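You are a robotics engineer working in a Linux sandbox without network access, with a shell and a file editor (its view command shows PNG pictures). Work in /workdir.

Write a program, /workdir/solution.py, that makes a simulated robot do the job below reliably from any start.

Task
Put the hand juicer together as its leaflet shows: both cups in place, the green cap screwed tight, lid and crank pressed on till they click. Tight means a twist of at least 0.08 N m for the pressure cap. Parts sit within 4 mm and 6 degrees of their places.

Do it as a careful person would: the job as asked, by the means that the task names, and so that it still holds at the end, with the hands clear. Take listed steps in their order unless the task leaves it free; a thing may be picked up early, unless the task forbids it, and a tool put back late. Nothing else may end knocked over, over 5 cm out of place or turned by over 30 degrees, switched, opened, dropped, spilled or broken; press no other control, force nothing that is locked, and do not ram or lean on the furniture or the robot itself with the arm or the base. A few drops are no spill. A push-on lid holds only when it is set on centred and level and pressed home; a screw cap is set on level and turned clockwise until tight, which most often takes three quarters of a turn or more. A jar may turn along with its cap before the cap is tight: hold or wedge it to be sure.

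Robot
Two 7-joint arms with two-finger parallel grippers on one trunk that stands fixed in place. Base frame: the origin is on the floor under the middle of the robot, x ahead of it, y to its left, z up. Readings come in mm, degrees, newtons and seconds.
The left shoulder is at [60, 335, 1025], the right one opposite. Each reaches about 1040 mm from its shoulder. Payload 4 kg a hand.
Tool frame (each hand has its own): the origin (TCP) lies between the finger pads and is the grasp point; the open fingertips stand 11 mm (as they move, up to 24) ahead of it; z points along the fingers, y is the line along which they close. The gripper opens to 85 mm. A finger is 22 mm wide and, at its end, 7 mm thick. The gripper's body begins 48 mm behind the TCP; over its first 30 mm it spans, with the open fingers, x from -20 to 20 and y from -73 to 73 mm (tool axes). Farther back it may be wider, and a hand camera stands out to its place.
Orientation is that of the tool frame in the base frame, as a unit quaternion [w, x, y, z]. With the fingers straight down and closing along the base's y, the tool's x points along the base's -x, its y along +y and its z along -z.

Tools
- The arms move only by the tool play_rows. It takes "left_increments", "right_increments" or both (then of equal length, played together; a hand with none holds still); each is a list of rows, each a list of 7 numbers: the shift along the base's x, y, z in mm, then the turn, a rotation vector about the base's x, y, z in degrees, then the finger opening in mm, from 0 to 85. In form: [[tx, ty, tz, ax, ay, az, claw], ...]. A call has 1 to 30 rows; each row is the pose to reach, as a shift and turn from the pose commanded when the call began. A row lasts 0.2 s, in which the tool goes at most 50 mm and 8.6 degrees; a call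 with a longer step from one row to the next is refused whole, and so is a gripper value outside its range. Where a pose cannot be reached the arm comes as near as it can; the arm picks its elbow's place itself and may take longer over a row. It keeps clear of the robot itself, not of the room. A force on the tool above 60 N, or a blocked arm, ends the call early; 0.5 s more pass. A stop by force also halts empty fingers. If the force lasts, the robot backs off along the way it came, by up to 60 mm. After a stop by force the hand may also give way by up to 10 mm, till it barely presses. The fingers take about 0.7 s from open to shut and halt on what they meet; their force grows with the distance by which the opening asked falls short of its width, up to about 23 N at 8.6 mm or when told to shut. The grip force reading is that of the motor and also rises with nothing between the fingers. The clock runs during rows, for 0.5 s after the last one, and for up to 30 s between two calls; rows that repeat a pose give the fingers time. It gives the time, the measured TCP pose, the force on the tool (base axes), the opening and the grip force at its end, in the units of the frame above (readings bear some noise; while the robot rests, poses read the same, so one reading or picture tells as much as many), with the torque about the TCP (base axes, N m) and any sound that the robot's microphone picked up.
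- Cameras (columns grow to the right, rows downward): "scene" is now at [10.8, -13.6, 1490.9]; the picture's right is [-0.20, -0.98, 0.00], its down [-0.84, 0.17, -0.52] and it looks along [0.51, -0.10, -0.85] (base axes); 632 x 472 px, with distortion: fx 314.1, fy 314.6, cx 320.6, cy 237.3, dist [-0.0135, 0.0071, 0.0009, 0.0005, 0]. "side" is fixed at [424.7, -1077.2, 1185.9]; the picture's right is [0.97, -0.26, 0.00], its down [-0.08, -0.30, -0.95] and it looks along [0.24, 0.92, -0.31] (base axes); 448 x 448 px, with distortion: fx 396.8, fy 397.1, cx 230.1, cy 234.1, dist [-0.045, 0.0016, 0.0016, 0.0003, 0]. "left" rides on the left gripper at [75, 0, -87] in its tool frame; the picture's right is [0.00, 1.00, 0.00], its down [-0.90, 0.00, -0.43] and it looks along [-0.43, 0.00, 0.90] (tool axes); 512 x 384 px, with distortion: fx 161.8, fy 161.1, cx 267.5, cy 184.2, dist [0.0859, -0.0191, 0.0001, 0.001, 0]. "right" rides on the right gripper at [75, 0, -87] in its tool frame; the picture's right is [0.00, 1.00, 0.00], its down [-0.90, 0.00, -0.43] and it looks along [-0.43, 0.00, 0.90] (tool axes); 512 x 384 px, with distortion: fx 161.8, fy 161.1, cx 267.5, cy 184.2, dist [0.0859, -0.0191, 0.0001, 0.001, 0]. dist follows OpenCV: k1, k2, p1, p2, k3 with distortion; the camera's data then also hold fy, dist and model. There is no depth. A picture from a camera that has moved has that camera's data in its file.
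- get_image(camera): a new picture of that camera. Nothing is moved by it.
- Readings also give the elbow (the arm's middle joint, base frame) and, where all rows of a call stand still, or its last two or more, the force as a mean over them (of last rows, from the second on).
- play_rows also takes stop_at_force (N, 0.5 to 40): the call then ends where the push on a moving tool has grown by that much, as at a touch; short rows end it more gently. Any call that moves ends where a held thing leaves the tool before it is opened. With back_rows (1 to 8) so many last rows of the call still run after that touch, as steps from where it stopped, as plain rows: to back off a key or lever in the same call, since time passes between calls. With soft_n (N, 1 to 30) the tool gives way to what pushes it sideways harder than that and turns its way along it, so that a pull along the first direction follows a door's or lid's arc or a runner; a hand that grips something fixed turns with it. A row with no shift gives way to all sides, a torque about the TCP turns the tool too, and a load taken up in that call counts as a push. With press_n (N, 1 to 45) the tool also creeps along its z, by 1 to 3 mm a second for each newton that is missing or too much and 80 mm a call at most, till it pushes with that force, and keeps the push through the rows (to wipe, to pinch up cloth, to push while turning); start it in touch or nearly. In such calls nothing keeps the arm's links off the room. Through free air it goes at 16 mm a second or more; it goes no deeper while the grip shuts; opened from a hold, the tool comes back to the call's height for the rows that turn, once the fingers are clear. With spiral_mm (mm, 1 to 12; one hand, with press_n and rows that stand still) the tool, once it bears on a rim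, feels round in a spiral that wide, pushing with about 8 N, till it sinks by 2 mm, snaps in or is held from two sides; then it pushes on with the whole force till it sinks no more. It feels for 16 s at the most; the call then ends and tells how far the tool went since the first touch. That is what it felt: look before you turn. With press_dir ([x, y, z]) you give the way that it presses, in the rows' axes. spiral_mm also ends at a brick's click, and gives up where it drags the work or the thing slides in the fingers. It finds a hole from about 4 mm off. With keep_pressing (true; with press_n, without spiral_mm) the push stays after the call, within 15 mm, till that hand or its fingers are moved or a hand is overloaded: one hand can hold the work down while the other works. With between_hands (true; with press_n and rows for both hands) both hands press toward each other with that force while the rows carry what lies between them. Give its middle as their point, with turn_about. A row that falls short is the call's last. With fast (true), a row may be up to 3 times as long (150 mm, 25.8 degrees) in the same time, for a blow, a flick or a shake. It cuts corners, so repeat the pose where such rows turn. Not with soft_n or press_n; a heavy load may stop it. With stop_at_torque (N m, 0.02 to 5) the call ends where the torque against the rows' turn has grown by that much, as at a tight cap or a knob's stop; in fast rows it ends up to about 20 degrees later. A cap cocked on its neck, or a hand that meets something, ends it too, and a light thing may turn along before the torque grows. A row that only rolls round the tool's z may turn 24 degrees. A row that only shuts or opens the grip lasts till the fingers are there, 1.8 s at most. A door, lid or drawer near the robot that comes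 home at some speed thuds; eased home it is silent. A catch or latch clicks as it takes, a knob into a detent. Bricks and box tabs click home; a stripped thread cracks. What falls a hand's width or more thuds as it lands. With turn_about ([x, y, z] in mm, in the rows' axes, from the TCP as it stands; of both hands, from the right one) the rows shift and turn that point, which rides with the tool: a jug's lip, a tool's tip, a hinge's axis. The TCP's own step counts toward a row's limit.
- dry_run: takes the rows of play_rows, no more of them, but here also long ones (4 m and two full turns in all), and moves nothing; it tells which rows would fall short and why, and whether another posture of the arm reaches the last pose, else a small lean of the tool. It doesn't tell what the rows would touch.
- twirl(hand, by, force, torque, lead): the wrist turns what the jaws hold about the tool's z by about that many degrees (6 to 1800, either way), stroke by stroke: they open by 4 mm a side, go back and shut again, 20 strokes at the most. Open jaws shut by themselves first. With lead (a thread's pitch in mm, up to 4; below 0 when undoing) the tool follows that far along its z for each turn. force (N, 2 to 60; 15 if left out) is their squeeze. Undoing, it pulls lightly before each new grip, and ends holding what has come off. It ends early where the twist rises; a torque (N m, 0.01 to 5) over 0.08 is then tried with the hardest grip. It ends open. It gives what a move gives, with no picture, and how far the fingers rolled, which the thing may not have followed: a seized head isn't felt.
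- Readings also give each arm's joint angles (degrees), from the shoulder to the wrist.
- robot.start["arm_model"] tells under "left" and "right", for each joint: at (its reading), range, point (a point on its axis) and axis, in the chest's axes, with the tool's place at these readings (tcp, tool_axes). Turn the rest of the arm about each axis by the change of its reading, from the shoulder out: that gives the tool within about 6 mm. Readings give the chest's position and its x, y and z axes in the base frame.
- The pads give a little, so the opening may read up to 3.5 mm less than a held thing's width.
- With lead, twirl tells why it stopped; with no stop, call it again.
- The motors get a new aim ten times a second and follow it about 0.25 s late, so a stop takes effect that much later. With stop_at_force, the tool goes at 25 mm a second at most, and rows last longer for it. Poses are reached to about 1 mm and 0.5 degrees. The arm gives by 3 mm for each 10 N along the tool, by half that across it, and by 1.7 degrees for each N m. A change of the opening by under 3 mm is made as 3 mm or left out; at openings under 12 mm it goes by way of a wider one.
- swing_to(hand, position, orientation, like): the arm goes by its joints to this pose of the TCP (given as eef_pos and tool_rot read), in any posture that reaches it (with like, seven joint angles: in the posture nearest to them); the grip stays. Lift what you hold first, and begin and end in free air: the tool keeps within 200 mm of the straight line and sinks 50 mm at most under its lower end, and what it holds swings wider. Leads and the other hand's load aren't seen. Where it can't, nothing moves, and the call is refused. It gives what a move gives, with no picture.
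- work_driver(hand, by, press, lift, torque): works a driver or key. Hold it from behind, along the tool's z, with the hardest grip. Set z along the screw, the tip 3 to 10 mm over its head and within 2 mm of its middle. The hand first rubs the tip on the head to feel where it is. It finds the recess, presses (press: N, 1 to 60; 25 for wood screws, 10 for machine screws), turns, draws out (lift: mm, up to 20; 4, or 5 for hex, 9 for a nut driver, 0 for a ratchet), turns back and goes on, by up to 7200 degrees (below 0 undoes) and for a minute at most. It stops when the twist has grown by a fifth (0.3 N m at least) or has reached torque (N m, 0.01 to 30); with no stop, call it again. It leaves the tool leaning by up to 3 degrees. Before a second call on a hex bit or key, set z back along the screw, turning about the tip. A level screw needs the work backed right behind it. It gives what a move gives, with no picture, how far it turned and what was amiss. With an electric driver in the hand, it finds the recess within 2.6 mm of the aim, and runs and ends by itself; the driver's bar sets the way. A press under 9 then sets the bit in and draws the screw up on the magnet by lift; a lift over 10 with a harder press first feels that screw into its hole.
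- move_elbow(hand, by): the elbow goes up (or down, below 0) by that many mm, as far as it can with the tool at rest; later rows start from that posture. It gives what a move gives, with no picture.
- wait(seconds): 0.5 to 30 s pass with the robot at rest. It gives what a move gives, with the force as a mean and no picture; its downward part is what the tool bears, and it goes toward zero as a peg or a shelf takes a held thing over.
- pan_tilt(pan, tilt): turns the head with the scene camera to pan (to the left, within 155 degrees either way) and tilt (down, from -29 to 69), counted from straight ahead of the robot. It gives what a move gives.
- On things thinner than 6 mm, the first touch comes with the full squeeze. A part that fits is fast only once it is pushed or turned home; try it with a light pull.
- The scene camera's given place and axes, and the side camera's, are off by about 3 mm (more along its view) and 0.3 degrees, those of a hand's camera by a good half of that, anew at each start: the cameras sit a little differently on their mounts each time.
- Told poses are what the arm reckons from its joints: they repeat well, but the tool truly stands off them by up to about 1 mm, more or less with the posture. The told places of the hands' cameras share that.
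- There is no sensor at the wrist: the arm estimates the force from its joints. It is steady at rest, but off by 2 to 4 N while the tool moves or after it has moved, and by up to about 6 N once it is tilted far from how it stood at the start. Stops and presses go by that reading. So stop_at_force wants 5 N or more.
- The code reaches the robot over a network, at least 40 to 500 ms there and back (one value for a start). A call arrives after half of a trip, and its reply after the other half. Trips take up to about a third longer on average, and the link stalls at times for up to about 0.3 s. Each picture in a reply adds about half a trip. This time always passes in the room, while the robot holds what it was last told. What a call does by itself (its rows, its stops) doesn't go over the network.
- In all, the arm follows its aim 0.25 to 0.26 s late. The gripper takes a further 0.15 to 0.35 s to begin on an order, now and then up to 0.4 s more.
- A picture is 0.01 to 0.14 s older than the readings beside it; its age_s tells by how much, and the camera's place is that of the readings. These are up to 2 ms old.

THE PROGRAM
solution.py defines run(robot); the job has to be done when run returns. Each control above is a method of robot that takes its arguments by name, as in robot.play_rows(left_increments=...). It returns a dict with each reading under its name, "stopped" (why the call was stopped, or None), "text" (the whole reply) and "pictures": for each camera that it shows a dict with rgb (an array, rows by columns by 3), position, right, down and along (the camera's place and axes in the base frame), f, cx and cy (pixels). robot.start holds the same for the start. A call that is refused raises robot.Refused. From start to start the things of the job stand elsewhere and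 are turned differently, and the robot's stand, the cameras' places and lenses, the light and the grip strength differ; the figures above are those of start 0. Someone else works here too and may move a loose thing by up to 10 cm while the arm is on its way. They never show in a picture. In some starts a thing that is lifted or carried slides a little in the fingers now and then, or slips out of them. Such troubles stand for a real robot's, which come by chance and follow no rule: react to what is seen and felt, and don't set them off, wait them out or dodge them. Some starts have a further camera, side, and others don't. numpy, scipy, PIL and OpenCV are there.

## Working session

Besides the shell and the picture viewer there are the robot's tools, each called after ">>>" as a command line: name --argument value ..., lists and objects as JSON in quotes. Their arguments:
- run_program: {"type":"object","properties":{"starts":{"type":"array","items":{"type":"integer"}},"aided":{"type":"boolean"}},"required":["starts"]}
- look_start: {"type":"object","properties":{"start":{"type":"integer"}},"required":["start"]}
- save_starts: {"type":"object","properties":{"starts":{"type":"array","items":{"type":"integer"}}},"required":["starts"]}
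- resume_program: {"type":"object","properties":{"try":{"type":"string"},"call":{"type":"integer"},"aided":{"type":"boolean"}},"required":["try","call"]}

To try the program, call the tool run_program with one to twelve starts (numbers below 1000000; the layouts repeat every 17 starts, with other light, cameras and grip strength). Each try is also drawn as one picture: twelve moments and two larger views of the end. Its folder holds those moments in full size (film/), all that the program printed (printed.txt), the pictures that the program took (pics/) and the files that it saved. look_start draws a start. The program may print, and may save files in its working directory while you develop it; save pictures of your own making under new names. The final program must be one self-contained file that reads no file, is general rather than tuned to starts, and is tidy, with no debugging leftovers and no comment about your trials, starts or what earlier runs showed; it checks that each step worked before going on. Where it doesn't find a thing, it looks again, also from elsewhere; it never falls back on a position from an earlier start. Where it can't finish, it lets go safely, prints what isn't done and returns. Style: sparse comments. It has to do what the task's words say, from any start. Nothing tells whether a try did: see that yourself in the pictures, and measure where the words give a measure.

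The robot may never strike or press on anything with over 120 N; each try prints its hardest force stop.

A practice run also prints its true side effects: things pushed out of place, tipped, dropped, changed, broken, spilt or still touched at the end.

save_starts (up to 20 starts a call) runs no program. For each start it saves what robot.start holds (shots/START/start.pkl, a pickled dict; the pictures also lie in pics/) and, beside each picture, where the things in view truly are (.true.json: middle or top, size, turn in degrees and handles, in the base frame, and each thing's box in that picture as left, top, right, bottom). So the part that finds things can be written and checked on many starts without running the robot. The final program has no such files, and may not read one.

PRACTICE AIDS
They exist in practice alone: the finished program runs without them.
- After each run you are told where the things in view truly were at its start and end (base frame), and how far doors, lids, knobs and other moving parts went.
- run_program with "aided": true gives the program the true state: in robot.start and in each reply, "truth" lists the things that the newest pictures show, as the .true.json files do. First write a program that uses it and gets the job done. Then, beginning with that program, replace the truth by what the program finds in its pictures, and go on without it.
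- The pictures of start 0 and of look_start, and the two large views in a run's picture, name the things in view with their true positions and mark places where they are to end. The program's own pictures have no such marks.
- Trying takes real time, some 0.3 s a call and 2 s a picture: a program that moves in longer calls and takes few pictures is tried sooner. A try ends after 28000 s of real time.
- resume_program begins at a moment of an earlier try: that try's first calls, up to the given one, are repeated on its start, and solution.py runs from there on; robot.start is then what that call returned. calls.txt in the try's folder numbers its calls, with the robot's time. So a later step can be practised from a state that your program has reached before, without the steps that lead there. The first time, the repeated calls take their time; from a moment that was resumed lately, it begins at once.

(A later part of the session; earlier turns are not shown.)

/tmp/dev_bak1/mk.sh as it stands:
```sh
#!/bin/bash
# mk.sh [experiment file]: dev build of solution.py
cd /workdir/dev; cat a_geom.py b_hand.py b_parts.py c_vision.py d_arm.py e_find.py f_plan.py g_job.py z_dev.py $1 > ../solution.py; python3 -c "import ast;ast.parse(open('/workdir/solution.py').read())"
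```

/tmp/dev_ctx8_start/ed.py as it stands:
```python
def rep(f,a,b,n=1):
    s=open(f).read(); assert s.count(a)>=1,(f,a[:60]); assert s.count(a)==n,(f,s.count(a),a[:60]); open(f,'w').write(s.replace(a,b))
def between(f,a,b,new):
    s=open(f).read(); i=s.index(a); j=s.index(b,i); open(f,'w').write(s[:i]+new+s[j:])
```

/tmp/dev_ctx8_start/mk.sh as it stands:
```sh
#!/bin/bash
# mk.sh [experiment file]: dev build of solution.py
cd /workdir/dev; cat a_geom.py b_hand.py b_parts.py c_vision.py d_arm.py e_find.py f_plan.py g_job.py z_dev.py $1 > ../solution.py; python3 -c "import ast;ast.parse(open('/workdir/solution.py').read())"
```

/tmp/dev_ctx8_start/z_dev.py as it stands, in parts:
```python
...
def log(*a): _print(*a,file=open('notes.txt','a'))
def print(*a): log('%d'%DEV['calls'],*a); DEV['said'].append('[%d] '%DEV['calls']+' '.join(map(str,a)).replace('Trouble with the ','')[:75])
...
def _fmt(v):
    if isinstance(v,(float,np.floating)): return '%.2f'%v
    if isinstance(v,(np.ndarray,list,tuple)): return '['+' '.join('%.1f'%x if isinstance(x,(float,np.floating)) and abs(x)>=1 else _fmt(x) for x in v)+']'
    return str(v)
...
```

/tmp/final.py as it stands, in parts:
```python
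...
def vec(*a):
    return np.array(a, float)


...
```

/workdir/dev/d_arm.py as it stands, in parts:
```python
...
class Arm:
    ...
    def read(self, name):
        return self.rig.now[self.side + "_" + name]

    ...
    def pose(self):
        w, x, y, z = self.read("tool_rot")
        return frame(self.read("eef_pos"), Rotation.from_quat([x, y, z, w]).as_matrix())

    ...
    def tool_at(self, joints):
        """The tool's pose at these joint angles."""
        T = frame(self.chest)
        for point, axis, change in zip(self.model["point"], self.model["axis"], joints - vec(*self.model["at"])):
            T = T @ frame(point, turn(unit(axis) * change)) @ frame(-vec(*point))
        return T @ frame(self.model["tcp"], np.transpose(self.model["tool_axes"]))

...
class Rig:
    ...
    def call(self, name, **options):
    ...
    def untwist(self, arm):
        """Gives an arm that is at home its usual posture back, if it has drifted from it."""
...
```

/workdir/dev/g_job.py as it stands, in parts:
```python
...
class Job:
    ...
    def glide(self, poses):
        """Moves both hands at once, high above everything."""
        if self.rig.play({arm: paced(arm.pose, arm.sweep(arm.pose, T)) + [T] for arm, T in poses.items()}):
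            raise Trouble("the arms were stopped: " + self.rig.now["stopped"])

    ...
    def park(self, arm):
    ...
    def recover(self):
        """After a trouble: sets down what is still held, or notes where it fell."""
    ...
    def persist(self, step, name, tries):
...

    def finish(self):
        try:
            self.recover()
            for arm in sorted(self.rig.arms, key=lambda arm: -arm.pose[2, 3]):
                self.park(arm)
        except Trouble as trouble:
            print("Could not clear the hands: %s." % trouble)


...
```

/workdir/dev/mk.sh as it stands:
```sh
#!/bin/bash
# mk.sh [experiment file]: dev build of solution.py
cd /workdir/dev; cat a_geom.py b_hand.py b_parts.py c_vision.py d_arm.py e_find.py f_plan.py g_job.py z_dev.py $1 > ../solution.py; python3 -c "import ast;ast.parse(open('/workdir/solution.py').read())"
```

```bash
cd /workdir/dev; cat > x12.py <<'E'

def experiment(robot):
    job=Job(robot); rig=job.rig
    job.glide({a:a.home for a in rig.arms})
    for a in rig.arms: rig.untwist(a)
    for arm in rig.arms:
      for J in ([27,26,74,93,154,-80,-130],[19,20,56,93,163,-76,-140],[120,-24,124,92,21,75,1],[-60,24,-56,92,-159,-75,170],[-60,24,-56,92,-159,-75,-170]):
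        try:
            stages=np.linspace(vec(*arm.read("joint angles")),J,7)[1:]
            for like in stages:
                T=arm.tool_at(like); x,y,z,w=Rotation.from_matrix(T[:3,:3]).as_quat().tolist()
                rig.call("swing_to",hand=arm.side,position=T[:3,3].tolist(),orientation=[w,x,y,z],like=like.tolist())
        except Trouble as t: log('setup',t)
        log(arm.side,'from',_fmt(vec(*arm.read("joint angles"))),_fmt(arm.pose[:3,3]))
        try: rig.untwist(arm)
        except Trouble as t: log('UNTWIST',t)
        log(arm.side,'  to',_fmt(vec(*arm.read("joint angles"))),_fmt(arm.pose[:3,3]),rig.now['time'])
E
./mk.sh x12.py
```

```text
(no output)
```

>>> run_program --starts '[199]'

```text
start 199: the program ran to its end; ended at 259 s after 93 calls; force stops 0; side effects: none; picture: runs/042_start199/film.png
truly, at the start (base frame, mm): juicer stand middle [681.0, -8.0, 804.0], turned -90.0 degrees; juice cup middle [519.0, -185.0, 784.0], turned -67.0 degrees; juicer bowl middle [690.0, 390.0, 792.0], turned -72.0 degrees; seal ring middle [498.0, 126.0, 756.0], turned -3.0 degrees; auger middle [510.0, -300.0, 823.0], turned -148.0 degrees; strainer middle [670.0, -229.0, 788.0], turned 81.0 degrees; pulp cup middle [540.0, 191.0, 784.0], turned -90.0 degrees; pusher middle [668.0, 196.0, 773.0], turned -76.0 degrees; juicer lid middle [692.0, -387.0, 779.0], turned -43.0 degrees; crank middle [479.0, -76.0, 759.0], turned -161.0 degrees; pressure cap middle [803.0, -38.0, 761.0], turned -14.0 degrees; juicer board middle [661.0, -8.0, 748.0], turned -90.0 degrees
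truly, at the end (base frame, mm): juicer stand middle [681.0, -8.0, 804.0], turned -90.0 degrees; juice cup middle [519.0, -185.0, 784.0], turned -67.0 degrees; juicer bowl middle [690.0, 390.0, 792.0], turned -72.0 degrees; seal ring middle [498.0, 126.0, 756.0], turned -3.0 degrees; auger middle [510.0, -300.0, 823.0], turned -148.0 degrees; strainer middle [670.0, -229.0, 788.0], turned 81.0 degrees; pulp cup middle [540.0, 191.0, 784.0], turned -90.0 degrees; pusher middle [668.0, 196.0, 773.0], turned -76.0 degrees; juicer lid middle [692.0, -387.0, 779.0], turned -43.0 degrees; crank middle [479.0, -76.0, 759.0], turned -161.0 degrees; pressure cap middle [803.0, -38.0, 761.0], turned -14.0 degrees; kitchen cloth middle [688.0, -711.0, 763.0], its own corners [[656.0, -807.0, 746.0], [730.0, -779.0, 741.0], [699.0, -630.0, 741.0], [580.0, -682.0, 741.0]], 24% lying open
done 0;
```

```bash
cd /workdir/dev; grep -v "swing_to" ../runs/042_start199/notes.txt
```

```text
left from [27.1 25.6 73.6 93.1 154.4 -79.6 -130.3] [441.8 484.6 1035.4]
left   to [-58.7 22.8 -53.2 90.8 18.8 75.9 2.9] [439.9 479.7 1029.9] 35.5
left from [19.5 20.1 56.9 93.2 162.4 -76.0 -139.4] [442.4 478.4 1031.3]
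left   to [-58.3 22.4 -52.1 90.9 18.1 75.6 3.7] [440.0 479.9 1030.0] 58.9
left from [117.6 -25.6 119.4 92.1 23.3 75.7 -1.6] [460.7 467.7 1022.5]
left   to [-58.6 22.9 -53.0 90.6 18.6 76.1 3.4] [440.3 479.9 1030.4] 83.2
left from [-65.2 28.1 -66.8 92.2 -153.0 -77.1 163.7] [439.8 479.4 1022.9]
left   to [-59.1 22.8 -53.3 90.9 18.5 75.7 3.3] [440.1 480.3 1030.1] 108.7
left from [-60.4 24.1 -56.5 92.0 -158.9 -75.1 -170.3] [439.9 480.4 1022.9]
left   to [-61.2 24.4 -57.7 90.6 20.8 76.8 0.90] [440.1 479.9 1030.1] 134.8
right from [27.3 25.9 74.1 93.1 154.2 -79.8 -130.2] [441.8 -484.7 1035.6]
right   to [-58.3 22.4 -52.3 90.9 18.2 75.6 3.4] [440.2 -479.5 1030.5] 158.9
right from [19.8 20.1 57.4 93.2 162.4 -75.9 -139.4] [442.5 -479.1 1032.0]
right   to [-58.2 22.0 -51.9 91.2 18.1 75.2 3.7] [439.6 -479.8 1030.3] 182.4
right from [117.7 -25.6 119.3 92.2 23.5 75.8 -1.6] [460.4 -467.6 1022.2]
right   to [-58.9 22.7 -53.2 90.9 18.6 75.8 3.5] [439.7 -480.3 1030.2] 206.5
right from [-64.5 27.9 -65.9 92.0 -153.1 -77.2 164.2] [440.1 -480.2 1023.0]
right   to [-59.2 22.6 -53.3 91.0 18.4 75.5 3.3] [440.2 -479.9 1030.2] 232.5
right from [-59.5 23.4 -54.8 92.2 -159.5 -74.5 -169.6] [440.1 -480.8 1022.7]
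right   to [-61.7 24.2 -57.8 91.0 20.7 76.2 1.1] [439.4 -480.3 1029.9] 258.7
```

```bash
cd /workdir/dev; cat > t.py <<'E'
from ed import *
rep('g_job.py','''    def finish(self):
        try:
            self.recover()
            for arm in sorted(self.rig.arms, key=lambda arm: -arm.pose[2, 3]):
                self.park(arm)
        except Trouble as trouble:
            print("Could not clear the hands: %s." % trouble)
''','''    def withdraw(self, _):
        for arm in sorted(self.rig.arms, key=lambda arm: -arm.pose[2, 3]):
            self.park(arm)
        return True

    def finish(self):
        if not self.persist(self.withdraw, "hands", 4):
            print("The hands could not be taken away.")
''')
E
python3 t.py; timeout 300 python3 tplan.py 12 9 | cut -c1-400; ./mk.sh
```

```text
12: cap:r(1, 16)>[ 803. -237.] 8.0, pul:l(0, 0) 0.0, in[60  0] 0.11, jui:r(0, 0) 0.0, in[30  0] 0.21, bow:l(0, 8) 1.1, cap:r(0, 20) 3.0, sea:l(0, 8) 1.4, in[ 60 -30] 0.19, str:r(0, 8) 3.1, aug:r(0, 16) 1.8, in[150  60] 0.05, lid:r(0, 20) 2.9, press16, pus:l(0, 20) 3.5, cra:r(1, 62)>[ 793. -294.] 8.1, in[ 150 -150] 0.07, cra:r(0, 16) 1.8, press16 | 543s sim, 33s cpu
9: pul:l(0, 0) 0.1, in[150 -90] 0.08, jui:r(0, 0) 0.0, in[ 60 -30] 0.12, bow:l(0, 0) 0.5, cap:l(0, 0) 0.1, in[120 -90] 0.06, sea:r(0, 0) 0.4, in[90 90] 0.13, str:r(0, 0) 1.2, aug:r(0, 0) 0.1, in[90 90] 0.06, lid:r(0, 8) 1.4, press0, pus:r(0, 8) 1.8, cra:r(0, 0) 0.2, press0 | 478s sim, 15s cpu
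```

>>> run_program --starts '[216,217,218,219,220,225,226,227,228,229,231,233]' --aided true

```text
start 216: the program ran to its end; ended at 879 s after 548 calls; force stops 0; side effects: none; picture: runs/043_start216/film.png
truly, at the start (base frame, mm): juicer stand middle [681.0, -8.0, 804.0], turned -90.0 degrees; juice cup middle [519.0, -185.0, 784.0], turned -67.0 degrees; juicer bowl middle [690.0, 390.0, 792.0], turned -72.0 degrees; seal ring middle [498.0, 126.0, 756.0], turned -3.0 degrees; auger middle [510.0, -300.0, 823.0], turned -148.0 degrees; strainer middle [670.0, -229.0, 788.0], turned 81.0 degrees; pulp cup middle [540.0, 191.0, 784.0], turned -90.0 degrees; pusher middle [668.0, 196.0, 773.0], turned -76.0 degrees; juicer lid middle [692.0, -387.0, 779.0], turned -43.0 degrees; crank middle [479.0, -76.0, 759.0], turned -161.0 degrees; pressure cap middle [803.0, -38.0, 761.0], turned -14.0 degrees; juicer board middle [661.0, -8.0, 748.0], turned -90.0 degrees
truly, at the end (base frame, mm): juicer stand middle [681.0, -8.0, 804.0], turned -90.0 degrees; juice cup middle [682.0, -125.0, 790.0], turned -80.0 degrees; juicer bowl middle [691.0, -8.0, 872.0], turned -90.0 degrees; seal ring middle [682.0, -8.0, 841.0], turned 100.0 degrees; auger middle [681.0, -8.0, 921.0], turned 167.0 degrees; strainer middle [681.0, -8.0, 882.0], turned 126.0 degrees; pulp cup middle [680.0, 110.0, 790.0], turned -30.0 degrees; pusher middle [717.0, -10.0, 947.0], turned 25.0 degrees; juicer lid middle [682.0, -8.0, 927.0], turned -91.0 degrees; crank middle [648.0, -7.0, 995.0], turned -92.0 degrees; pressure cap middle [682.0, 96.0, 865.0], turned 17.0 degrees; kitchen cloth middle [688.0, -711.0, 763.0], its own corners [[656.0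, -807.0, 746.0], [730.0, -779.0, 741.0], [699.0, -630.0, 741.0], [580.0, -682.0, 741.0]], 24% lying open
done 10; [544] The bowl may be off its middle.

start 217: the program ran to its end; ended at 912 s after 597 calls; force stops 0; side effects: none; picture: runs/043_start217/film.png
truly, at the start (base frame, mm): juicer stand middle [665.0, -21.0, 804.0], turned 92.0 degrees; juice cup middle [432.0, -236.0, 784.0], turned 108.0 degrees; juicer bowl middle [536.0, 362.0, 792.0], turned -162.0 degrees; seal ring middle [416.0, 113.0, 756.0], turned -89.0 degrees; auger middle [515.0, -58.0, 823.0], turned -49.0 degrees; strainer middle [629.0, -291.0, 788.0], turned -3.0 degrees; pulp cup middle [583.0, 203.0, 784.0], turned -46.0 degrees; pusher middle [377.0, 183.0, 773.0], turned 48.0 degrees; juicer lid middle [563.0, -435.0, 775.0], turned -3.0 degrees; crank middle [518.0, -174.0, 765.0], turned -57.0 degrees; pressure cap middle [505.0, 228.0, 761.0], turned -96.0 degrees; juicer board middle [537.0, 4.0, 748.0], turned -89.0 degrees
truly, at the end (base frame, mm): juicer stand middle [665.0, -21.0, 804.0], turned 92.0 degrees; juice cup middle [661.0, 96.0, 790.0], turned -79.0 degrees; juicer bowl middle [655.0, -21.0, 872.0], turned 92.0 degrees; seal ring middle [665.0, -21.0, 841.0], turned 41.0 degrees; auger middle [666.0, -20.0, 921.0], turned 29.0 degrees; strainer middle [666.0, -20.0, 882.0], turned 119.0 degrees; pulp cup middle [668.0, -139.0, 790.0], turned -29.0 degrees; pusher middle [630.0, -21.0, 947.0], turned 172.0 degrees; juicer lid middle [665.0, -20.0, 927.0], turned 90.0 degrees; crank middle [699.0, -19.0, 995.0], turned 92.0 degrees; pressure cap middle [670.0, -124.0, 865.0], turned 103.0 degrees; kitchen cloth middle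 [587.0, -761.0, 763.0], its own corners [[556.0, -857.0, 746.0], [629.0, -829.0, 741.0], [599.0, -681.0, 741.0], [480.0, -732.0, 741.0]], 24% lying open
done 10; [78] juice cup: it slipped out of the fingers. [402] lid: it slipped out of the fingers.

start 218: the program ran to its end; ended at 1229 s after 629 calls; force stops 0; side effects: none; picture: runs/043_start218/film.png
truly, at the start (base frame, mm): juicer stand middle [619.0, 19.0, 804.0], turned -87.0 degrees; juice cup middle [494.0, -175.0, 784.0], turned 10.0 degrees; juicer bowl middle [527.0, 362.0, 792.0], turned -156.0 degrees; seal ring middle [576.0, -183.0, 756.0], turned 11.0 degrees; auger middle [477.0, -331.0, 823.0], turned -176.0 degrees; strainer middle [732.0, -237.0, 788.0], turned 75.0 degrees; pulp cup middle [817.0, 229.0, 767.0], turned -83.0 degrees; pusher middle [485.0, 110.0, 773.0], turned 76.0 degrees; juicer lid middle [634.0, -389.0, 779.0], turned 99.0 degrees; crank middle [460.0, 56.0, 763.0], turned -162.0 degrees; pressure cap middle [783.0, 66.0, 755.0], turned -77.0 degrees; juicer board middle [599.0, 18.0, 748.0], turned -87.0 degrees
truly, at the end (base frame, mm): juicer stand middle [619.0, 19.0, 804.0], turned -87.0 degrees; juice cup middle [625.0, -99.0, 790.0], turned -2.0 degrees; juicer bowl middle [628.0, 19.0, 872.0], turned -87.0 degrees; seal ring middle [618.0, 19.0, 841.0], turned -75.0 degrees; auger middle [618.0, 18.0, 921.0], turned 157.0 degrees; strainer middle [617.0, 19.0, 882.0], turned 153.0 degrees; pulp cup middle [611.0, 137.0, 790.0], turned -122.0 degrees; pusher middle [653.0, 20.0, 947.0], turned -162.0 degrees; juicer lid middle [618.0, 19.0, 927.0], turned -87.0 degrees; crank middle [585.0, 15.0, 995.0], turned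 -85.0 degrees; pressure cap middle [612.0, 122.0, 865.0], turned -98.0 degrees; kitchen cloth middle [638.0, -761.0, 763.0], its own corners [[606.0, -857.0, 746.0], [680.0, -829.0, 741.0], [649.0, -680.0, 741.0], [530.0, -732.0, 741.0]], 24% lying open
done 10;

start 219: the program ran to its end; ended at 851 s after 514 calls; force stops 0; side effects: none; picture: runs/043_start219/film.png
truly, at the start (base frame, mm): juicer stand middle [549.0, 12.0, 804.0], turned -89.0 degrees; juice cup middle [498.0, -201.0, 784.0], turned 102.0 degrees; juicer bowl middle [479.0, 340.0, 792.0], turned -165.0 degrees; seal ring middle [505.0, 200.0, 756.0], turned 94.0 degrees; auger middle [399.0, -191.0, 823.0], turned 118.0 degrees; strainer middle [660.0, -306.0, 788.0], turned -89.0 degrees; pulp cup middle [400.0, -3.0, 784.0], turned 15.0 degrees; pusher middle [401.0, -80.0, 773.0], turned -98.0 degrees; juicer lid middle [504.0, -342.0, 779.0], turned 144.0 degrees; crank middle [677.0, 3.0, 765.0], turned 146.0 degrees; pressure cap middle [380.0, 171.0, 761.0], turned 88.0 degrees; juicer board middle [529.0, 11.0, 748.0], turned -89.0 degrees
truly, at the end (base frame, mm): juicer stand middle [549.0, 12.0, 804.0], turned -89.0 degrees; juice cup middle [552.0, -106.0, 790.0], turned -121.0 degrees; juicer bowl middle [558.0, 12.0, 872.0], turned -89.0 degrees; seal ring middle [549.0, 12.0, 841.0], turned 88.0 degrees; auger middle [548.0, 12.0, 921.0], turned 119.0 degrees; strainer middle [548.0, 12.0, 882.0], turned 45.0 degrees; pulp cup middle [545.0, 131.0, 790.0], turned 107.0 degrees; pusher middle [584.0, 14.0, 947.0], turned -80.0 degrees; juicer lid middle [548.0, 12.0, 927.0], turned -87.0 degrees; crank middle [515.0, 11.0, 995.0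], turned -89.0 degrees; pressure cap middle [546.0, 116.0, 865.0], turned -1.0 degrees; kitchen cloth middle [588.0, -661.0, 763.0], its own corners [[556.0, -757.0, 746.0], [629.0, -729.0, 741.0], [599.0, -580.0, 741.0], [480.0, -632.0, 741.0]], 24% lying open
done 10;

start 220: the program ran to its end; ended at 905 s after 520 calls; force stops 0; side effects: none; picture: runs/043_start220/film.png
truly, at the start (base frame, mm): juicer stand middle [611.0, 114.0, 804.0], turned -89.0 degrees; juice cup middle [462.0, -47.0, 784.0], turned 61.0 degrees; juicer bowl middle [549.0, 506.0, 792.0], turned -139.0 degrees; seal ring middle [463.0, 180.0, 756.0], turned 65.0 degrees; auger middle [552.0, -104.0, 823.0], turned 15.0 degrees; strainer middle [738.0, -138.0, 788.0], turned -132.0 degrees; pulp cup middle [440.0, 313.0, 784.0], turned -16.0 degrees; pusher middle [470.0, -251.0, 773.0], turned 36.0 degrees; juicer lid middle [615.0, -318.0, 776.0], turned -175.0 degrees; crank middle [549.0, 310.0, 765.0], turned -142.0 degrees; pressure cap middle [733.0, 315.0, 761.0], turned 154.0 degrees; juicer board middle [591.0, 114.0, 748.0], turned -89.0 degrees
truly, at the end (base frame, mm): juicer stand middle [611.0, 114.0, 804.0], turned -89.0 degrees; juice cup middle [612.0, -4.0, 790.0], turned 152.0 degrees; juicer bowl middle [621.0, 114.0, 872.0], turned -89.0 degrees; seal ring middle [611.0, 114.0, 841.0], turned 79.0 degrees; auger middle [611.0, 113.0, 921.0], turned 30.0 degrees; strainer middle [610.0, 113.0, 882.0], turned -38.0 degrees; pulp cup middle [609.0, 232.0, 790.0], turned 45.0 degrees; pusher middle [647.0, 114.0, 947.0], turned 145.0 degrees; juicer lid middle [611.0, 113.0, 927.0], turned -88.0 degrees; crank middle [578.0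, 113.0, 995.0], turned -90.0 degrees; pressure cap middle [609.0, 217.0, 865.0], turned 0.0 degrees; kitchen cloth middle [638.0, -661.0, 763.0], its own corners [[606.0, -757.0, 746.0], [679.0, -729.0, 741.0], [649.0, -580.0, 741.0], [530.0, -632.0, 741.0]], 24% lying open
done 10;

start 225: the program ran to its end; ended at 1164 s after 583 calls; force stops 0; side effects: none; picture: runs/043_start225/film.png
truly, at the start (base frame, mm): juicer stand middle [509.0, 94.0, 804.0], turned -91.0 degrees; juice cup middle [330.0, -91.0, 784.0], turned 81.0 degrees; juicer bowl middle [556.0, 502.0, 792.0], turned 3.0 degrees; seal ring middle [377.0, -5.0, 756.0], turned -1.0 degrees; auger middle [412.0, -158.0, 823.0], turned 8.0 degrees; strainer middle [704.0, -171.0, 775.0], turned 57.0 degrees; pulp cup middle [426.0, 302.0, 784.0], turned -107.0 degrees; pusher middle [651.0, 144.0, 773.0], turned -59.0 degrees; juicer lid middle [536.0, -277.0, 779.0], turned 162.0 degrees; crank middle [660.0, 47.0, 758.0], turned -21.0 degrees; pressure cap middle [563.0, 361.0, 761.0], turned -47.0 degrees; juicer board middle [489.0, 94.0, 748.0], turned -91.0 degrees
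truly, at the end (base frame, mm): juicer stand middle [509.0, 94.0, 804.0], turned -91.0 degrees; juice cup middle [506.0, -25.0, 790.0], turned -11.0 degrees; juicer bowl middle [520.0, 94.0, 872.0], turned -92.0 degrees; seal ring middle [510.0, 94.0, 841.0], turned 130.0 degrees; auger middle [510.0, 95.0, 921.0], turned 125.0 degrees; strainer middle [510.0, 94.0, 882.0], turned -122.0 degrees; pulp cup middle [513.0, 212.0, 790.0], turned -50.0 degrees; pusher middle [546.0, 93.0, 947.0], turned 75.0 degrees; juicer lid middle [510.0, 94.0, 927.0], turned -91.0 degrees; crank middle [477.0, 94.0, 995.0], turned -89.0 degrees; pressure cap middle [513.0, 198.0, 865.0], turned -51.0 degrees; kitchen cloth middle [537.0, -661.0, 763.0], its own corners [[506.0, -757.0, 746.0], [579.0, -729.0, 741.0], [549.0, -581.0, 741.0], [430.0, -632.0, 741.0]], 24% lying open
done 10;

start 226: the program ran to its end; ended at 862 s after 535 calls; force stops 0; side effects: none; picture: runs/043_start226/film.png
truly, at the start (base frame, mm): juicer stand middle [644.0, -48.0, 804.0], turned -90.0 degrees; juice cup middle [610.0, -263.0, 784.0], turned -141.0 degrees; juicer bowl middle [639.0, 285.0, 792.0], turned 6.0 degrees; seal ring middle [474.0, 68.0, 756.0], turned 147.0 degrees; auger middle [500.0, -297.0, 823.0], turned -70.0 degrees; strainer middle [757.0, -287.0, 788.0], turned 6.0 degrees; pulp cup middle [502.0, 151.0, 784.0], turned -90.0 degrees; pusher middle [501.0, -198.0, 773.0], turned -94.0 degrees; juicer lid middle [627.0, -386.0, 779.0], turned -90.0 degrees; crank middle [499.0, -47.0, 765.0], turned 131.0 degrees; pressure cap middle [631.0, 168.0, 761.0], turned 122.0 degrees
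truly, at the end (base frame, mm): juicer stand middle [644.0, -48.0, 804.0], turned -90.0 degrees; juice cup middle [645.0, -166.0, 790.0], turned -141.0 degrees; juicer bowl middle [653.0, -48.0, 872.0], turned -89.0 degrees; seal ring middle [643.0, -48.0, 841.0], turned 113.0 degrees; auger middle [643.0, -47.0, 921.0], turned 21.0 degrees; strainer middle [643.0, -48.0, 882.0], turned 21.0 degrees; pulp cup middle [643.0, 71.0, 790.0], turned -14.0 degrees; pusher middle [678.0, -48.0, 949.0], turned 160.0 degrees; juicer lid middle [643.0, -48.0, 928.0], turned -91.0 degrees; crank middle [610.0, -47.0, 995.0], turned -91.0 degrees; pressure cap middle [642.0, 56.0, 865.0], turned 138.0 degrees
done 10;

start 227: the program ran to its end; ended at 875 s after 510 calls; force stops 0; side effects: none; picture: runs/043_start227/film.png
truly, at the start (base frame, mm): juicer stand middle [514.0, 96.0, 804.0], turned -88.0 degrees; juice cup middle [472.0, -115.0, 784.0], turned 4.0 degrees; juicer bowl middle [451.0, 479.0, 792.0], turned 57.0 degrees; seal ring middle [320.0, 209.0, 754.0], turned -156.0 degrees; auger middle [344.0, -24.0, 823.0], turned 147.0 degrees; strainer middle [659.0, -141.0, 788.0], turned -77.0 degrees; pulp cup middle [649.0, 330.0, 784.0], turned -73.0 degrees; pusher middle [376.0, -270.0, 773.0], turned -78.0 degrees; juicer lid middle [487.0, -310.0, 779.0], turned -83.0 degrees; crank middle [355.0, 272.0, 765.0], turned 41.0 degrees; pressure cap middle [531.0, 282.0, 761.0], turned -10.0 degrees; juicer board middle [494.0, 95.0, 748.0], turned -88.0 degrees
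truly, at the end (base frame, mm): juicer stand middle [514.0, 95.0, 804.0], turned -88.0 degrees; juice cup middle [519.0, -23.0, 790.0], turned 126.0 degrees; juicer bowl middle [524.0, 96.0, 872.0], turned -88.0 degrees; seal ring middle [514.0, 96.0, 841.0], turned 171.0 degrees; auger middle [515.0, 96.0, 921.0], turned -77.0 degrees; strainer middle [514.0, 96.0, 882.0], turned -16.0 degrees; pulp cup middle [509.0, 213.0, 790.0], turned -56.0 degrees; pusher middle [549.0, 98.0, 947.0], turned 149.0 degrees; juicer lid middle [514.0, 96.0, 927.0], turned -87.0 degrees; crank middle [482.0, 95.0, 995.0], turned -88.0 degrees; pressure cap middle [511.0, 200.0, 865.0], turned -54.0 degrees; kitchen cloth middle [538.0, -661.0, 763.0], its own corners [[506.0, -757.0, 746.0], [579.0, -729.0, 741.0], [549.0, -580.0, 741.0], [430.0, -632.0, 741.0]], 24% lying open
done 10; [269] seal: the right arm cannot get there.

start 228: the program ran to its end; ended at 850 s after 540 calls; force stops 0; side effects: none; picture: runs/043_start228/film.png
truly, at the start (base frame, mm): juicer stand middle [569.0, -112.0, 804.0], turned -88.0 degrees; juice cup middle [407.0, -256.0, 784.0], turned -63.0 degrees; juicer bowl middle [552.0, 279.0, 792.0], turned -62.0 degrees; seal ring middle [388.0, -24.0, 756.0], turned 69.0 degrees; auger middle [401.0, -424.0, 823.0], turned 137.0 degrees; strainer middle [702.0, -376.0, 788.0], turned -113.0 degrees; pulp cup middle [421.0, 83.0, 784.0], turned -88.0 degrees; pusher middle [463.0, -507.0, 773.0], turned 160.0 degrees; juicer lid middle [553.0, -381.0, 779.0], turned -2.0 degrees; crank middle [362.0, 67.0, 757.0], turned -170.0 degrees; pressure cap middle [709.0, -132.0, 761.0], turned 116.0 degrees; juicer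 board middle [549.0, -113.0, 748.0], turned -88.0 degrees
truly, at the end (base frame, mm): juicer stand middle [569.0, -112.0, 804.0], turned -88.0 degrees; juice cup middle [574.0, -230.0, 790.0], turned -77.0 degrees; juicer bowl middle [580.0, -111.0, 872.0], turned -88.0 degrees; seal ring middle [570.0, -112.0, 841.0], turned 72.0 degrees; auger middle [570.0, -111.0, 921.0], turned 155.0 degrees; strainer middle [570.0, -111.0, 882.0], turned 172.0 degrees; pulp cup middle [565.0, 6.0, 790.0], turned 5.0 degrees; pusher middle [605.0, -110.0, 947.0], turned -63.0 degrees; juicer lid middle [570.0, -112.0, 927.0], turned -87.0 degrees; crank middle [537.0, -112.0, 995.0], turned -89.0 degrees; pressure cap middle [566.0, -8.0, 865.0], turned 103.0 degrees; kitchen cloth middle [588.0, -811.0, 763.0], its own corners [[556.0, -907.0, 746.0], [630.0, -879.0, 741.0], [599.0, -730.0, 741.0], [480.0, -782.0, 741.0]], 24% lying open
done 10;

start 229: the program ran to its end; ended at 929 s after 589 calls; force stops 0; side effects: none; picture: runs/043_start229/film.png
truly, at the start (base frame, mm): juicer stand middle [572.0, 29.0, 804.0], turned -86.0 degrees; juice cup middle [342.0, -253.0, 767.0], turned -86.0 degrees; juicer bowl middle [465.0, 365.0, 792.0], turned 16.0 degrees; seal ring middle [425.0, 130.0, 756.0], turned -86.0 degrees; auger middle [447.0, -369.0, 823.0], turned 123.0 degrees; strainer middle [660.0, -186.0, 788.0], turned -86.0 degrees; pulp cup middle [420.0, 220.0, 784.0], turned -86.0 degrees; pusher middle [693.0, 93.0, 773.0], turned 169.0 degrees; juicer lid middle [642.0, -352.0, 779.0], turned 151.0 degrees; crank middle [409.0, -50.0, 764.0], turned 127.0 degrees; pressure cap middle [607.0, 242.0, 761.0], turned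 -10.0 degrees; juicer board middle [552.0, 28.0, 748.0], turned -86.0 degrees; juicer leaflet middle [874.0, -237.0, 873.0], turned -94.0 degrees
truly, at the end (base frame, mm): juicer stand middle [572.0, 29.0, 804.0], turned -86.0 degrees; juice cup middle [579.0, -89.0, 790.0], turned 64.0 degrees; juicer bowl middle [582.0, 29.0, 872.0], turned -87.0 degrees; seal ring middle [573.0, 28.0, 841.0], turned -62.0 degrees; auger middle [573.0, 29.0, 921.0], turned 111.0 degrees; strainer middle [572.0, 28.0, 882.0], turned 52.0 degrees; pulp cup middle [564.0, 145.0, 790.0], turned -10.0 degrees; pusher middle [607.0, 30.0, 947.0], turned -142.0 degrees; juicer lid middle [572.0, 28.0, 927.0], turned -87.0 degrees; crank middle [540.0, 28.0, 995.0], turned -88.0 degrees; pressure cap middle [566.0, 132.0, 865.0], turned 9.0 degrees; kitchen cloth middle [588.0, -661.0, 763.0], its own corners [[556.0, -757.0, 746.0], [629.0, -729.0, 741.0], [599.0, -580.0, 741.0], [480.0, -632.0, 741.0]], 24% lying open
done 10;

start 231: the program ran to its end; ended at 994 s after 545 calls; force stops 0; side effects: none; picture: runs/043_start231/film.png
truly, at the start (base frame, mm): juicer stand middle [564.0, -19.0, 804.0], turned -90.0 degrees; juice cup middle [425.0, -219.0, 784.0], turned -90.0 degrees; juicer bowl middle [579.0, 374.0, 792.0], turned 78.0 degrees; seal ring middle [366.0, 103.0, 752.0], turned -108.0 degrees; auger middle [417.0, -390.0, 823.0], turned -36.0 degrees; strainer middle [707.0, -289.0, 788.0], turned -7.0 degrees; pulp cup middle [389.0, 190.0, 784.0], turned 114.0 degrees; pusher middle [540.0, -215.0, 773.0], turned -81.0 degrees; juicer lid middle [591.0, -440.0, 777.0], turned -90.0 degrees; crank middle [358.0, -13.0,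 758.0], turned -165.0 degrees; pressure cap middle [686.0, 42.0, 761.0], turned 110.0 degrees; juicer board middle [544.0, -19.0, 748.0], turned -90.0 degrees; juicer leaflet middle [888.0, -251.0, 873.0], turned -87.0 degrees
truly, at the end (base frame, mm): juicer stand middle [564.0, -19.0, 804.0], turned -90.0 degrees; juice cup middle [565.0, -137.0, 790.0], turned 45.0 degrees; juicer bowl middle [574.0, -18.0, 872.0], turned -90.0 degrees; seal ring middle [564.0, -18.0, 841.0], turned -34.0 degrees; auger middle [564.0, -17.0, 921.0], turned 98.0 degrees; strainer middle [563.0, -18.0, 882.0], turned 83.0 degrees; pulp cup middle [564.0, 99.0, 790.0], turned -171.0 degrees; pusher middle [599.0, -18.0, 949.0], turned 7.0 degrees; juicer lid middle [564.0, -18.0, 928.0], turned -91.0 degrees; crank middle [531.0, -18.0, 995.0], turned -90.0 degrees; pressure cap middle [564.0, 86.0, 865.0], turned 20.0 degrees; kitchen cloth middle [588.0, -761.0, 763.0], its own corners [[556.0, -857.0, 746.0], [630.0, -829.0, 741.0], [599.0, -680.0, 741.0], [480.0, -732.0, 741.0]], 24% lying open
done 10;

start 233: the program ran to its end; ended at 940 s after 582 calls; force stops 0; side effects: none; picture: runs/043_start233/film.png
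truly, at the start (base frame, mm): juicer stand middle [681.0, -8.0, 804.0], turned -90.0 degrees; juice cup middle [519.0, -185.0, 784.0], turned -67.0 degrees; juicer bowl middle [691.0, 390.0, 792.0], turned -72.0 degrees; seal ring middle [498.0, 125.0, 756.0], turned -3.0 degrees; auger middle [510.0, -300.0, 823.0], turned -148.0 degrees; strainer middle [670.0, -229.0, 788.0], turned 81.0 degrees; pulp cup middle [540.0, 191.0, 784.0], turned -90.0 degrees; pusher middle [668.0, 196.0, 773.0], turned -76.0 degrees; juicer lid middle [691.0, -387.0, 779.0], turned -43.0 degrees; crank middle [479.0, -76.0, 759.0], turned -161.0 degrees; pressure cap middle [803.0, -38.0, 761.0], turned -14.0 degrees; juicer board middle [661.0, -8.0, 748.0], turned -90.0 degrees
truly, at the end (base frame, mm): juicer stand middle [681.0, -8.0, 804.0], turned -90.0 degrees; juice cup middle [681.0, -126.0, 790.0], turned -81.0 degrees; juicer bowl middle [691.0, -8.0, 872.0], turned -90.0 degrees; seal ring middle [681.0, -8.0, 841.0], turned 71.0 degrees; auger middle [681.0, -7.0, 921.0], turned 167.0 degrees; strainer middle [681.0, -8.0, 882.0], turned 132.0 degrees; pulp cup middle [680.0, 110.0, 790.0], turned -29.0 degrees; pusher middle [716.0, -7.0, 947.0], turned 31.0 degrees; juicer lid middle [681.0, -8.0, 927.0], turned -88.0 degrees; crank middle [648.0, -7.0, 995.0], turned -91.0 degrees; pressure cap middle [682.0, 96.0, 865.0], turned 101.0 degrees; kitchen cloth middle [687.0, -711.0, 763.0], its own corners [[656.0, -807.0, 746.0], [729.0, -779.0, 741.0], [699.0, -631.0, 741.0], [580.0, -682.0, 741.0]], 24% lying open
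done 10; [311] seal: it is no longer where it was.
```

```bash
cd /workdir/dev; cat anom.py; python3 anom.py 043 | cut -c1-260; echo; tail -22 ../runs/043_start216/notes.txt | cut -c1-220; for s in 226 231 228; do echo == $s; grep -n "lid\|heard\|snap" ../runs/043_start$s/notes.txt | cut -c1-200 | tail -14; done
```

```text
import sys,re,glob
for f in sorted(glob.glob('/workdir/runs/%s*/notes.txt'%sys.argv[1])):
    print('==',f.split('/')[3]); lim=float(sys.argv[2]) if len(sys.argv)>2 else 3
    for l in open(f):
        m=re.search(r'err\[(\S+) (\S+) (\S+)\]',l); e=sum(float(x)**2 for x in m.groups())**.5 if m else 0
        if ('Trouble' in l or 'NOT S' in l or 'wide' in l or 'again' in l or 'stopped' in l and 'held thing' not in l or 'Traceback' in l or 'thud' in l or 'The ' in l
            or e>lim and '(old)' not in l and re.search('located|pregrasp |base |seated',l)) : print(l.rstrip()[:150])
== 043_start216
34 78s pregrasp again cap: score=0.60 by=10.00 err[-0.3 -0.8 -0.1] tilt 0:0
80 142s seated pulp cup: share=0.52 off=[0.99 -1.5 -0.42] tilt=2.68 yaw=0.00 err[-2.1 -2.6 -0.0] tilt 0:0
463 753s pregrasp again crank: score=0.32 by=3.10 err[-0.0 -1.5 -0.7] tilt 105:103
528 849s NOT SEATED bowl: share=0.57 off=[1.6 0.65 0.70] tilt=1.16 yaw=-0.56 err[-0.6 -0.7 0.0] tilt 0:0 yaw -1.4
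536 858s NOT SEATED bowl: share=0.59 off=[1.7 0.67 0.76] tilt=1.30 yaw=-0.59 err[-0.6 -0.7 0.0] tilt 0:0 yaw -1.4
544 868s NOT SEATED bowl: share=0.59 off=[1.5 0.64 0.83] tilt=1.17 yaw=-0.51 err[-0.6 -0.7 0.0] tilt 0:0 yaw -1.4
544 The bowl may be off its middle.
== 043_start217
   [78] heard: thud
78 Trouble with the juice cup: it slipped out of the fingers.
91 153s wide juice cup: score=0.66 at=[669.3 116.9 761.5]
366 581s pregrasp again auger: score=0.34 by=3.58 err[-0.0 0.2 -0.2] tilt 0:0
402 Trouble with the lid: it slipped out of the fingers.
417 646s wide lid: score=0.65 at=[557.3 -415.5 749.6]
== 043_start218
== 043_start219
334 542s pregrasp again auger: score=0.36 by=0.89 err[-0.2 -0.9 -0.1] tilt 0:0
== 043_start220
== 043_start225
276 566s pregrasp again seal: score=0.23 by=0.62 err[0.1 -0.5 0.2] tilt 0:0
== 043_start226
== 043_start227
80 141s wide juice cup: score=0.52 at=[471.9 -115.6 752.0]
269 Trouble with the seal: the right arm cannot get there.
== 043_start228
122 195s NOT SEATED bowl: share=0.58 off=[-1.8 -0.71 0.33] tilt=0.29 yaw=0.38 err[-1.1 1.3 0.4] tilt 0:0 yaw -0.4
== 043_start229
121 215s NOT SEATED juice cup: share=0.47 off=[-2.7 -0.53 0.27] tilt=0.30 yaw=0.00 err[0.7 1.1 0.7] tilt 0:0
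128 221s NOT SEATED juice cup: share=0.60 off=[-2.3 -0.38 0.04] tilt=0.22 yaw=0.00 err[0.5 0.5 0.4] tilt 0:0
== 043_start231
== 043_start233
36 82s pregrasp again cap: score=0.56 by=9.82 err[0.6 -0.7 -0.0] tilt 0:0
311 516s pregrasp again seal: score=0.18 by=39.53 err[0.5 0.8 0.6] tilt 0:0
311 Trouble with the seal: it is no longer where it was.
330 542s pregrasp again seal: score=0.16 by=0.37 err[0.3 0.9 0.4] tilt 0:0
513 835s pregrasp again crank: score=0.34 by=1.74 err[0.5 -1.1 1.2] tilt 104:103

486 790s plan crank: arm=right kind=[0 16 0] cost=1.76 final=True opening=48 goal=[680.7 -8.1 975.0] err[-0.7 -1.2 0.0] tilt 0:0 yaw -0.2
491 797s pregrasp crank: score=0.51 err[-0.7 -1.2 0.0] tilt 0:0 yaw -0.2
494 802s gripped crank: width=26.70 expected=26 err[1.4 0.9 -0.0] tilt 0:0 yaw -3.1
496 804s in hand crank: support=[0.54 146.0] moved=[-1.2 -0.06 -0.77 0.44 -1.9 -2.6] err[2.3 0.7 -0.0] tilt 0:0 yaw -3.0
504 815s track stand: share=0.56 length=1041.59 err[0.0 -0.8 -1.0] tilt 0:0 yaw 0.5
504 815s in hand crank: support=[0.60 354.9] moved=[-0.80 -0.10 -0.19 -0.38 2.2 -0.60] err[0.0 0.2 1.6] tilt 0:2 yaw -0.5
504 815s base auger: eyes=2 err[0.2 -0.3 0.0] tilt 0:0
507 822s lowered crank: left=1.71 force=[2.5 1.6 3.6] err[-1.0 -0.7 0.0] tilt 0:1 yaw 0.6
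512 830s track stand: share=0.58 length=1046.17 err[0.0 -0.8 -1.0] tilt 0:0 yaw 0.5
512 830s seated crank: share=0.54 off=[0.19 0.51 1.2] tilt=2.55 yaw=-1.38 err[1.0 -1.0 1.0] tilt 0:4 yaw 0.2
512 830s true? crank: yaw=-1.38 aside=0.00 err[1.0 -1.0 1.0] tilt 0:4 yaw 0.2
   [518] heard: snap
518 839s pressed crank: left=4.70 force=[0.40 0.70 21.1] at=[1.9 0.31 -0.73] lean=16.00 err[-1.0 -1.0 0.0] tilt 0:0 yaw -0.8
528 849s track stand: share=0.58 length=1458.07 err[0.0 -0.8 -1.0] tilt 0:0 yaw 0.5
528 849s NOT SEATED bowl: share=0.57 off=[1.6 0.65 0.70] tilt=1.16 yaw=-0.56 err[-0.6 -0.7 0.0] tilt 0:0 yaw -1.4
536 858s track stand: share=0.60 length=1462.45 err[-0.2 -0.9 -1.0] tilt 0:0 yaw 0.5
536 858s NOT SEATED bowl: share=0.59 off=[1.7 0.67 0.76] tilt=1.30 yaw=-0.59 err[-0.6 -0.7 0.0] tilt 0:0 yaw -1.4
544 868s track stand: share=0.60 length=1468.45 err[-0.3 -0.9 -1.0] tilt 0:0 yaw 0.5
544 868s NOT SEATED bowl: share=0.59 off=[1.5 0.64 0.83] tilt=1.17 yaw=-0.51 err[-0.6 -0.7 0.0] tilt 0:0 yaw -1.4
544 The bowl may be off its middle.
   [547] swing_to right
   [548] swing_to right
== 226
3:23 28s surveyed lid: score=0.71 err[-0.2 -0.5 -0.1] tilt 0:0 yaw 1.1
128:371 611s located lid: score=0.70 by=0.20 err[-0.2 -0.3 -0.2] tilt 0:0 yaw 0.9
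129:371 611s plan lid: arm=right kind=[0 12 0] cost=1.73 final=True opening=54.50 goal=[643.2 -49.1 901.3] err[-0.2 -0.3 -0.2] tilt 0:0 yaw 0.9
130:375 615s pregrasp lid: score=0.66 err[-0.2 -0.3 -0.2] tilt 0:0 yaw 0.9
131:378 621s gripped lid: width=33.30 expected=32.50 err[-0.1 -0.4 -0.3] tilt 0:0 yaw -0.0
132:380 622s in hand lid: support=[0.66 428.6] moved=[-0.28 0.37 -0.26 0.83 0.75 0.38] err[0.2 -0.1 0.7] tilt 0:0 yaw 0.8
134:387 631s in hand lid: support=[0.63 902.9] moved=[-0.10 -0.95 0.83 -0.66 -0.20 -0.74] err[-0.4 -1.2 -0.0] tilt 0:1 yaw 0.4
136:390 643s lowered lid: left=0.60 force=[0.10 0.10 -1.5] err[-0.2 -0.0 -0.4] tilt 0:0 yaw 1.1
137:   [391] heard: snap
139:395 650s seated lid: share=0.59 off=[0.19 0.16 0.05] tilt=0.55 yaw=-1.23 err[-0.3 -0.2 0.3] tilt 0:0 yaw 0.3
140:395 650s true? lid: yaw=-1.23 aside=0.00 err[-0.3 -0.2 0.3] tilt 0:0 yaw 0.3
141:402 662s pressed lid: left=3.33 force=[-5.9 -1.8 22.7] at=[0.21 -0.51 -0.71] lean=0.00 err[-0.3 -0.2 0.3] tilt 0:0 yaw 0.3
151:428 696s base lid: eyes=2 err[0.2 0.0 0.2] tilt 0:0 yaw 0.3
183:   [523] heard: snap
== 231
3:23 32s surveyed lid: score=0.65 err[0.6 0.0 -0.5] tilt 12:12 yaw -0.1
132:370 678s located lid: score=0.69 by=0.33 err[0.7 0.0 -0.2] tilt 12:12 yaw 0.4
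133:370 678s plan lid: arm=right kind=[0 8 0] cost=0.80 final=True opening=54.50 goal=[563.4 -19.0 901.2] err[0.7 0.0 -0.2] tilt 12:12 yaw 0.4
134:374 683s pregrasp lid: score=0.59 err[0.7 0.0 -0.2] tilt 12:12 yaw 0.4
135:377 689s gripped lid: width=33.20 expected=32.50 err[0.7 0.0 -0.3] tilt 12:11 yaw 0.4
136:379 691s in hand lid: support=[0.67 435.9] moved=[-0.16 -0.26 0.63 0.18 -0.48 -0.42] err[0.3 -0.1 -0.7] tilt 12:11 yaw 0.4
138:386 701s in hand lid: support=[0.60 907.2] moved=[-0.11 -0.19 -0.39 -1.2 0.57 1.1] err[1.0 -0.1 -0.6] tilt 0:1 yaw 1.2
140:389 714s lowered lid: left=0.23 force=[-0.20 1.0 1.2] err[0.5 0.3 -0.7] tilt 0:0 yaw 0.1
141:   [390] heard: snap
143:394 721s seated lid: share=0.53 off=[0.57 0.21 -0.37] tilt=0.39 yaw=-0.48 err[0.6 0.1 0.2] tilt 0:0 yaw -0.1
144:394 721s true? lid: yaw=-0.48 aside=0.00 err[0.6 0.1 0.2] tilt 0:0 yaw -0.1
145:401 734s pressed lid: left=2.59 force=[-2.4 -1.4 22.2] at=[1.3 0.65 -1.1] lean=0.00 err[-0.4 -0.9 0.2] tilt 0:0 yaw -0.1
153:427 773s base lid: eyes=2 err[0.3 0.5 0.1] tilt 0:0 yaw -0.2
192:   [533] heard: snap
== 228
5:25 34s surveyed lid: score=0.68 err[-1.6 0.6 -0.4] tilt 0:0 yaw 1.1
136:366 578s located lid: score=0.68 by=0.28 err[-1.8 0.5 -0.2] tilt 0:0 yaw -0.3
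137:366 578s plan lid: arm=right kind=[0 0 0] cost=0.01 final=True opening=54.50 goal=[568.9 -112.2 901.3] err[-1.8 0.5 -0.2] tilt 0:0 yaw -0.3
138:370 583s pregrasp lid: score=0.58 err[-1.8 0.5 -0.2] tilt 0:0 yaw -0.3
139:373 588s gripped lid: width=33.10 expected=32.50 err[-0.7 -0.5 -0.4] tilt 0:0 yaw -0.7
140:375 590s in hand lid: support=[0.70 490.9] moved=[0.78 0.35 1.5 0.31 -0.44 0.08] err[-1.0 -0.7 -0.4] tilt 0:0 yaw -0.8
142:382 599s in hand lid: support=[0.57 960.1] moved=[0.38 -0.03 -1.1 -0.27 3.1 0.27] err[-1.3 -0.5 0.4] tilt 0:3 yaw -0.6
144:385 611s lowered lid: left=0.62 force=[0.20 -0.30 0.00] err[-0.3 0.1 0.1] tilt 0:0 yaw -0.8
146:390 617s seated lid: share=0.51 off=[0.23 -0.91 -0.11] tilt=0.03 yaw=-0.02 err[-0.4 0.2 0.3] tilt 0:0 yaw -0.7
147:390 617s true? lid: yaw=-0.02 aside=0.00 err[-0.4 0.2 0.3] tilt 0:0 yaw -0.7
148:   [397] heard: snap
149:397 629s pressed lid: left=2.42 force=[-3.3 -4.4 22.6] at=[0.81 0.03 -2.5] lean=0.00 err[-0.4 -0.8 1.3] tilt 0:0 yaw -0.7
157:422 664s base lid: eyes=2 err[-0.1 1.0 1.2] tilt 0:0 yaw -0.7
193:   [525] heard: snap
```

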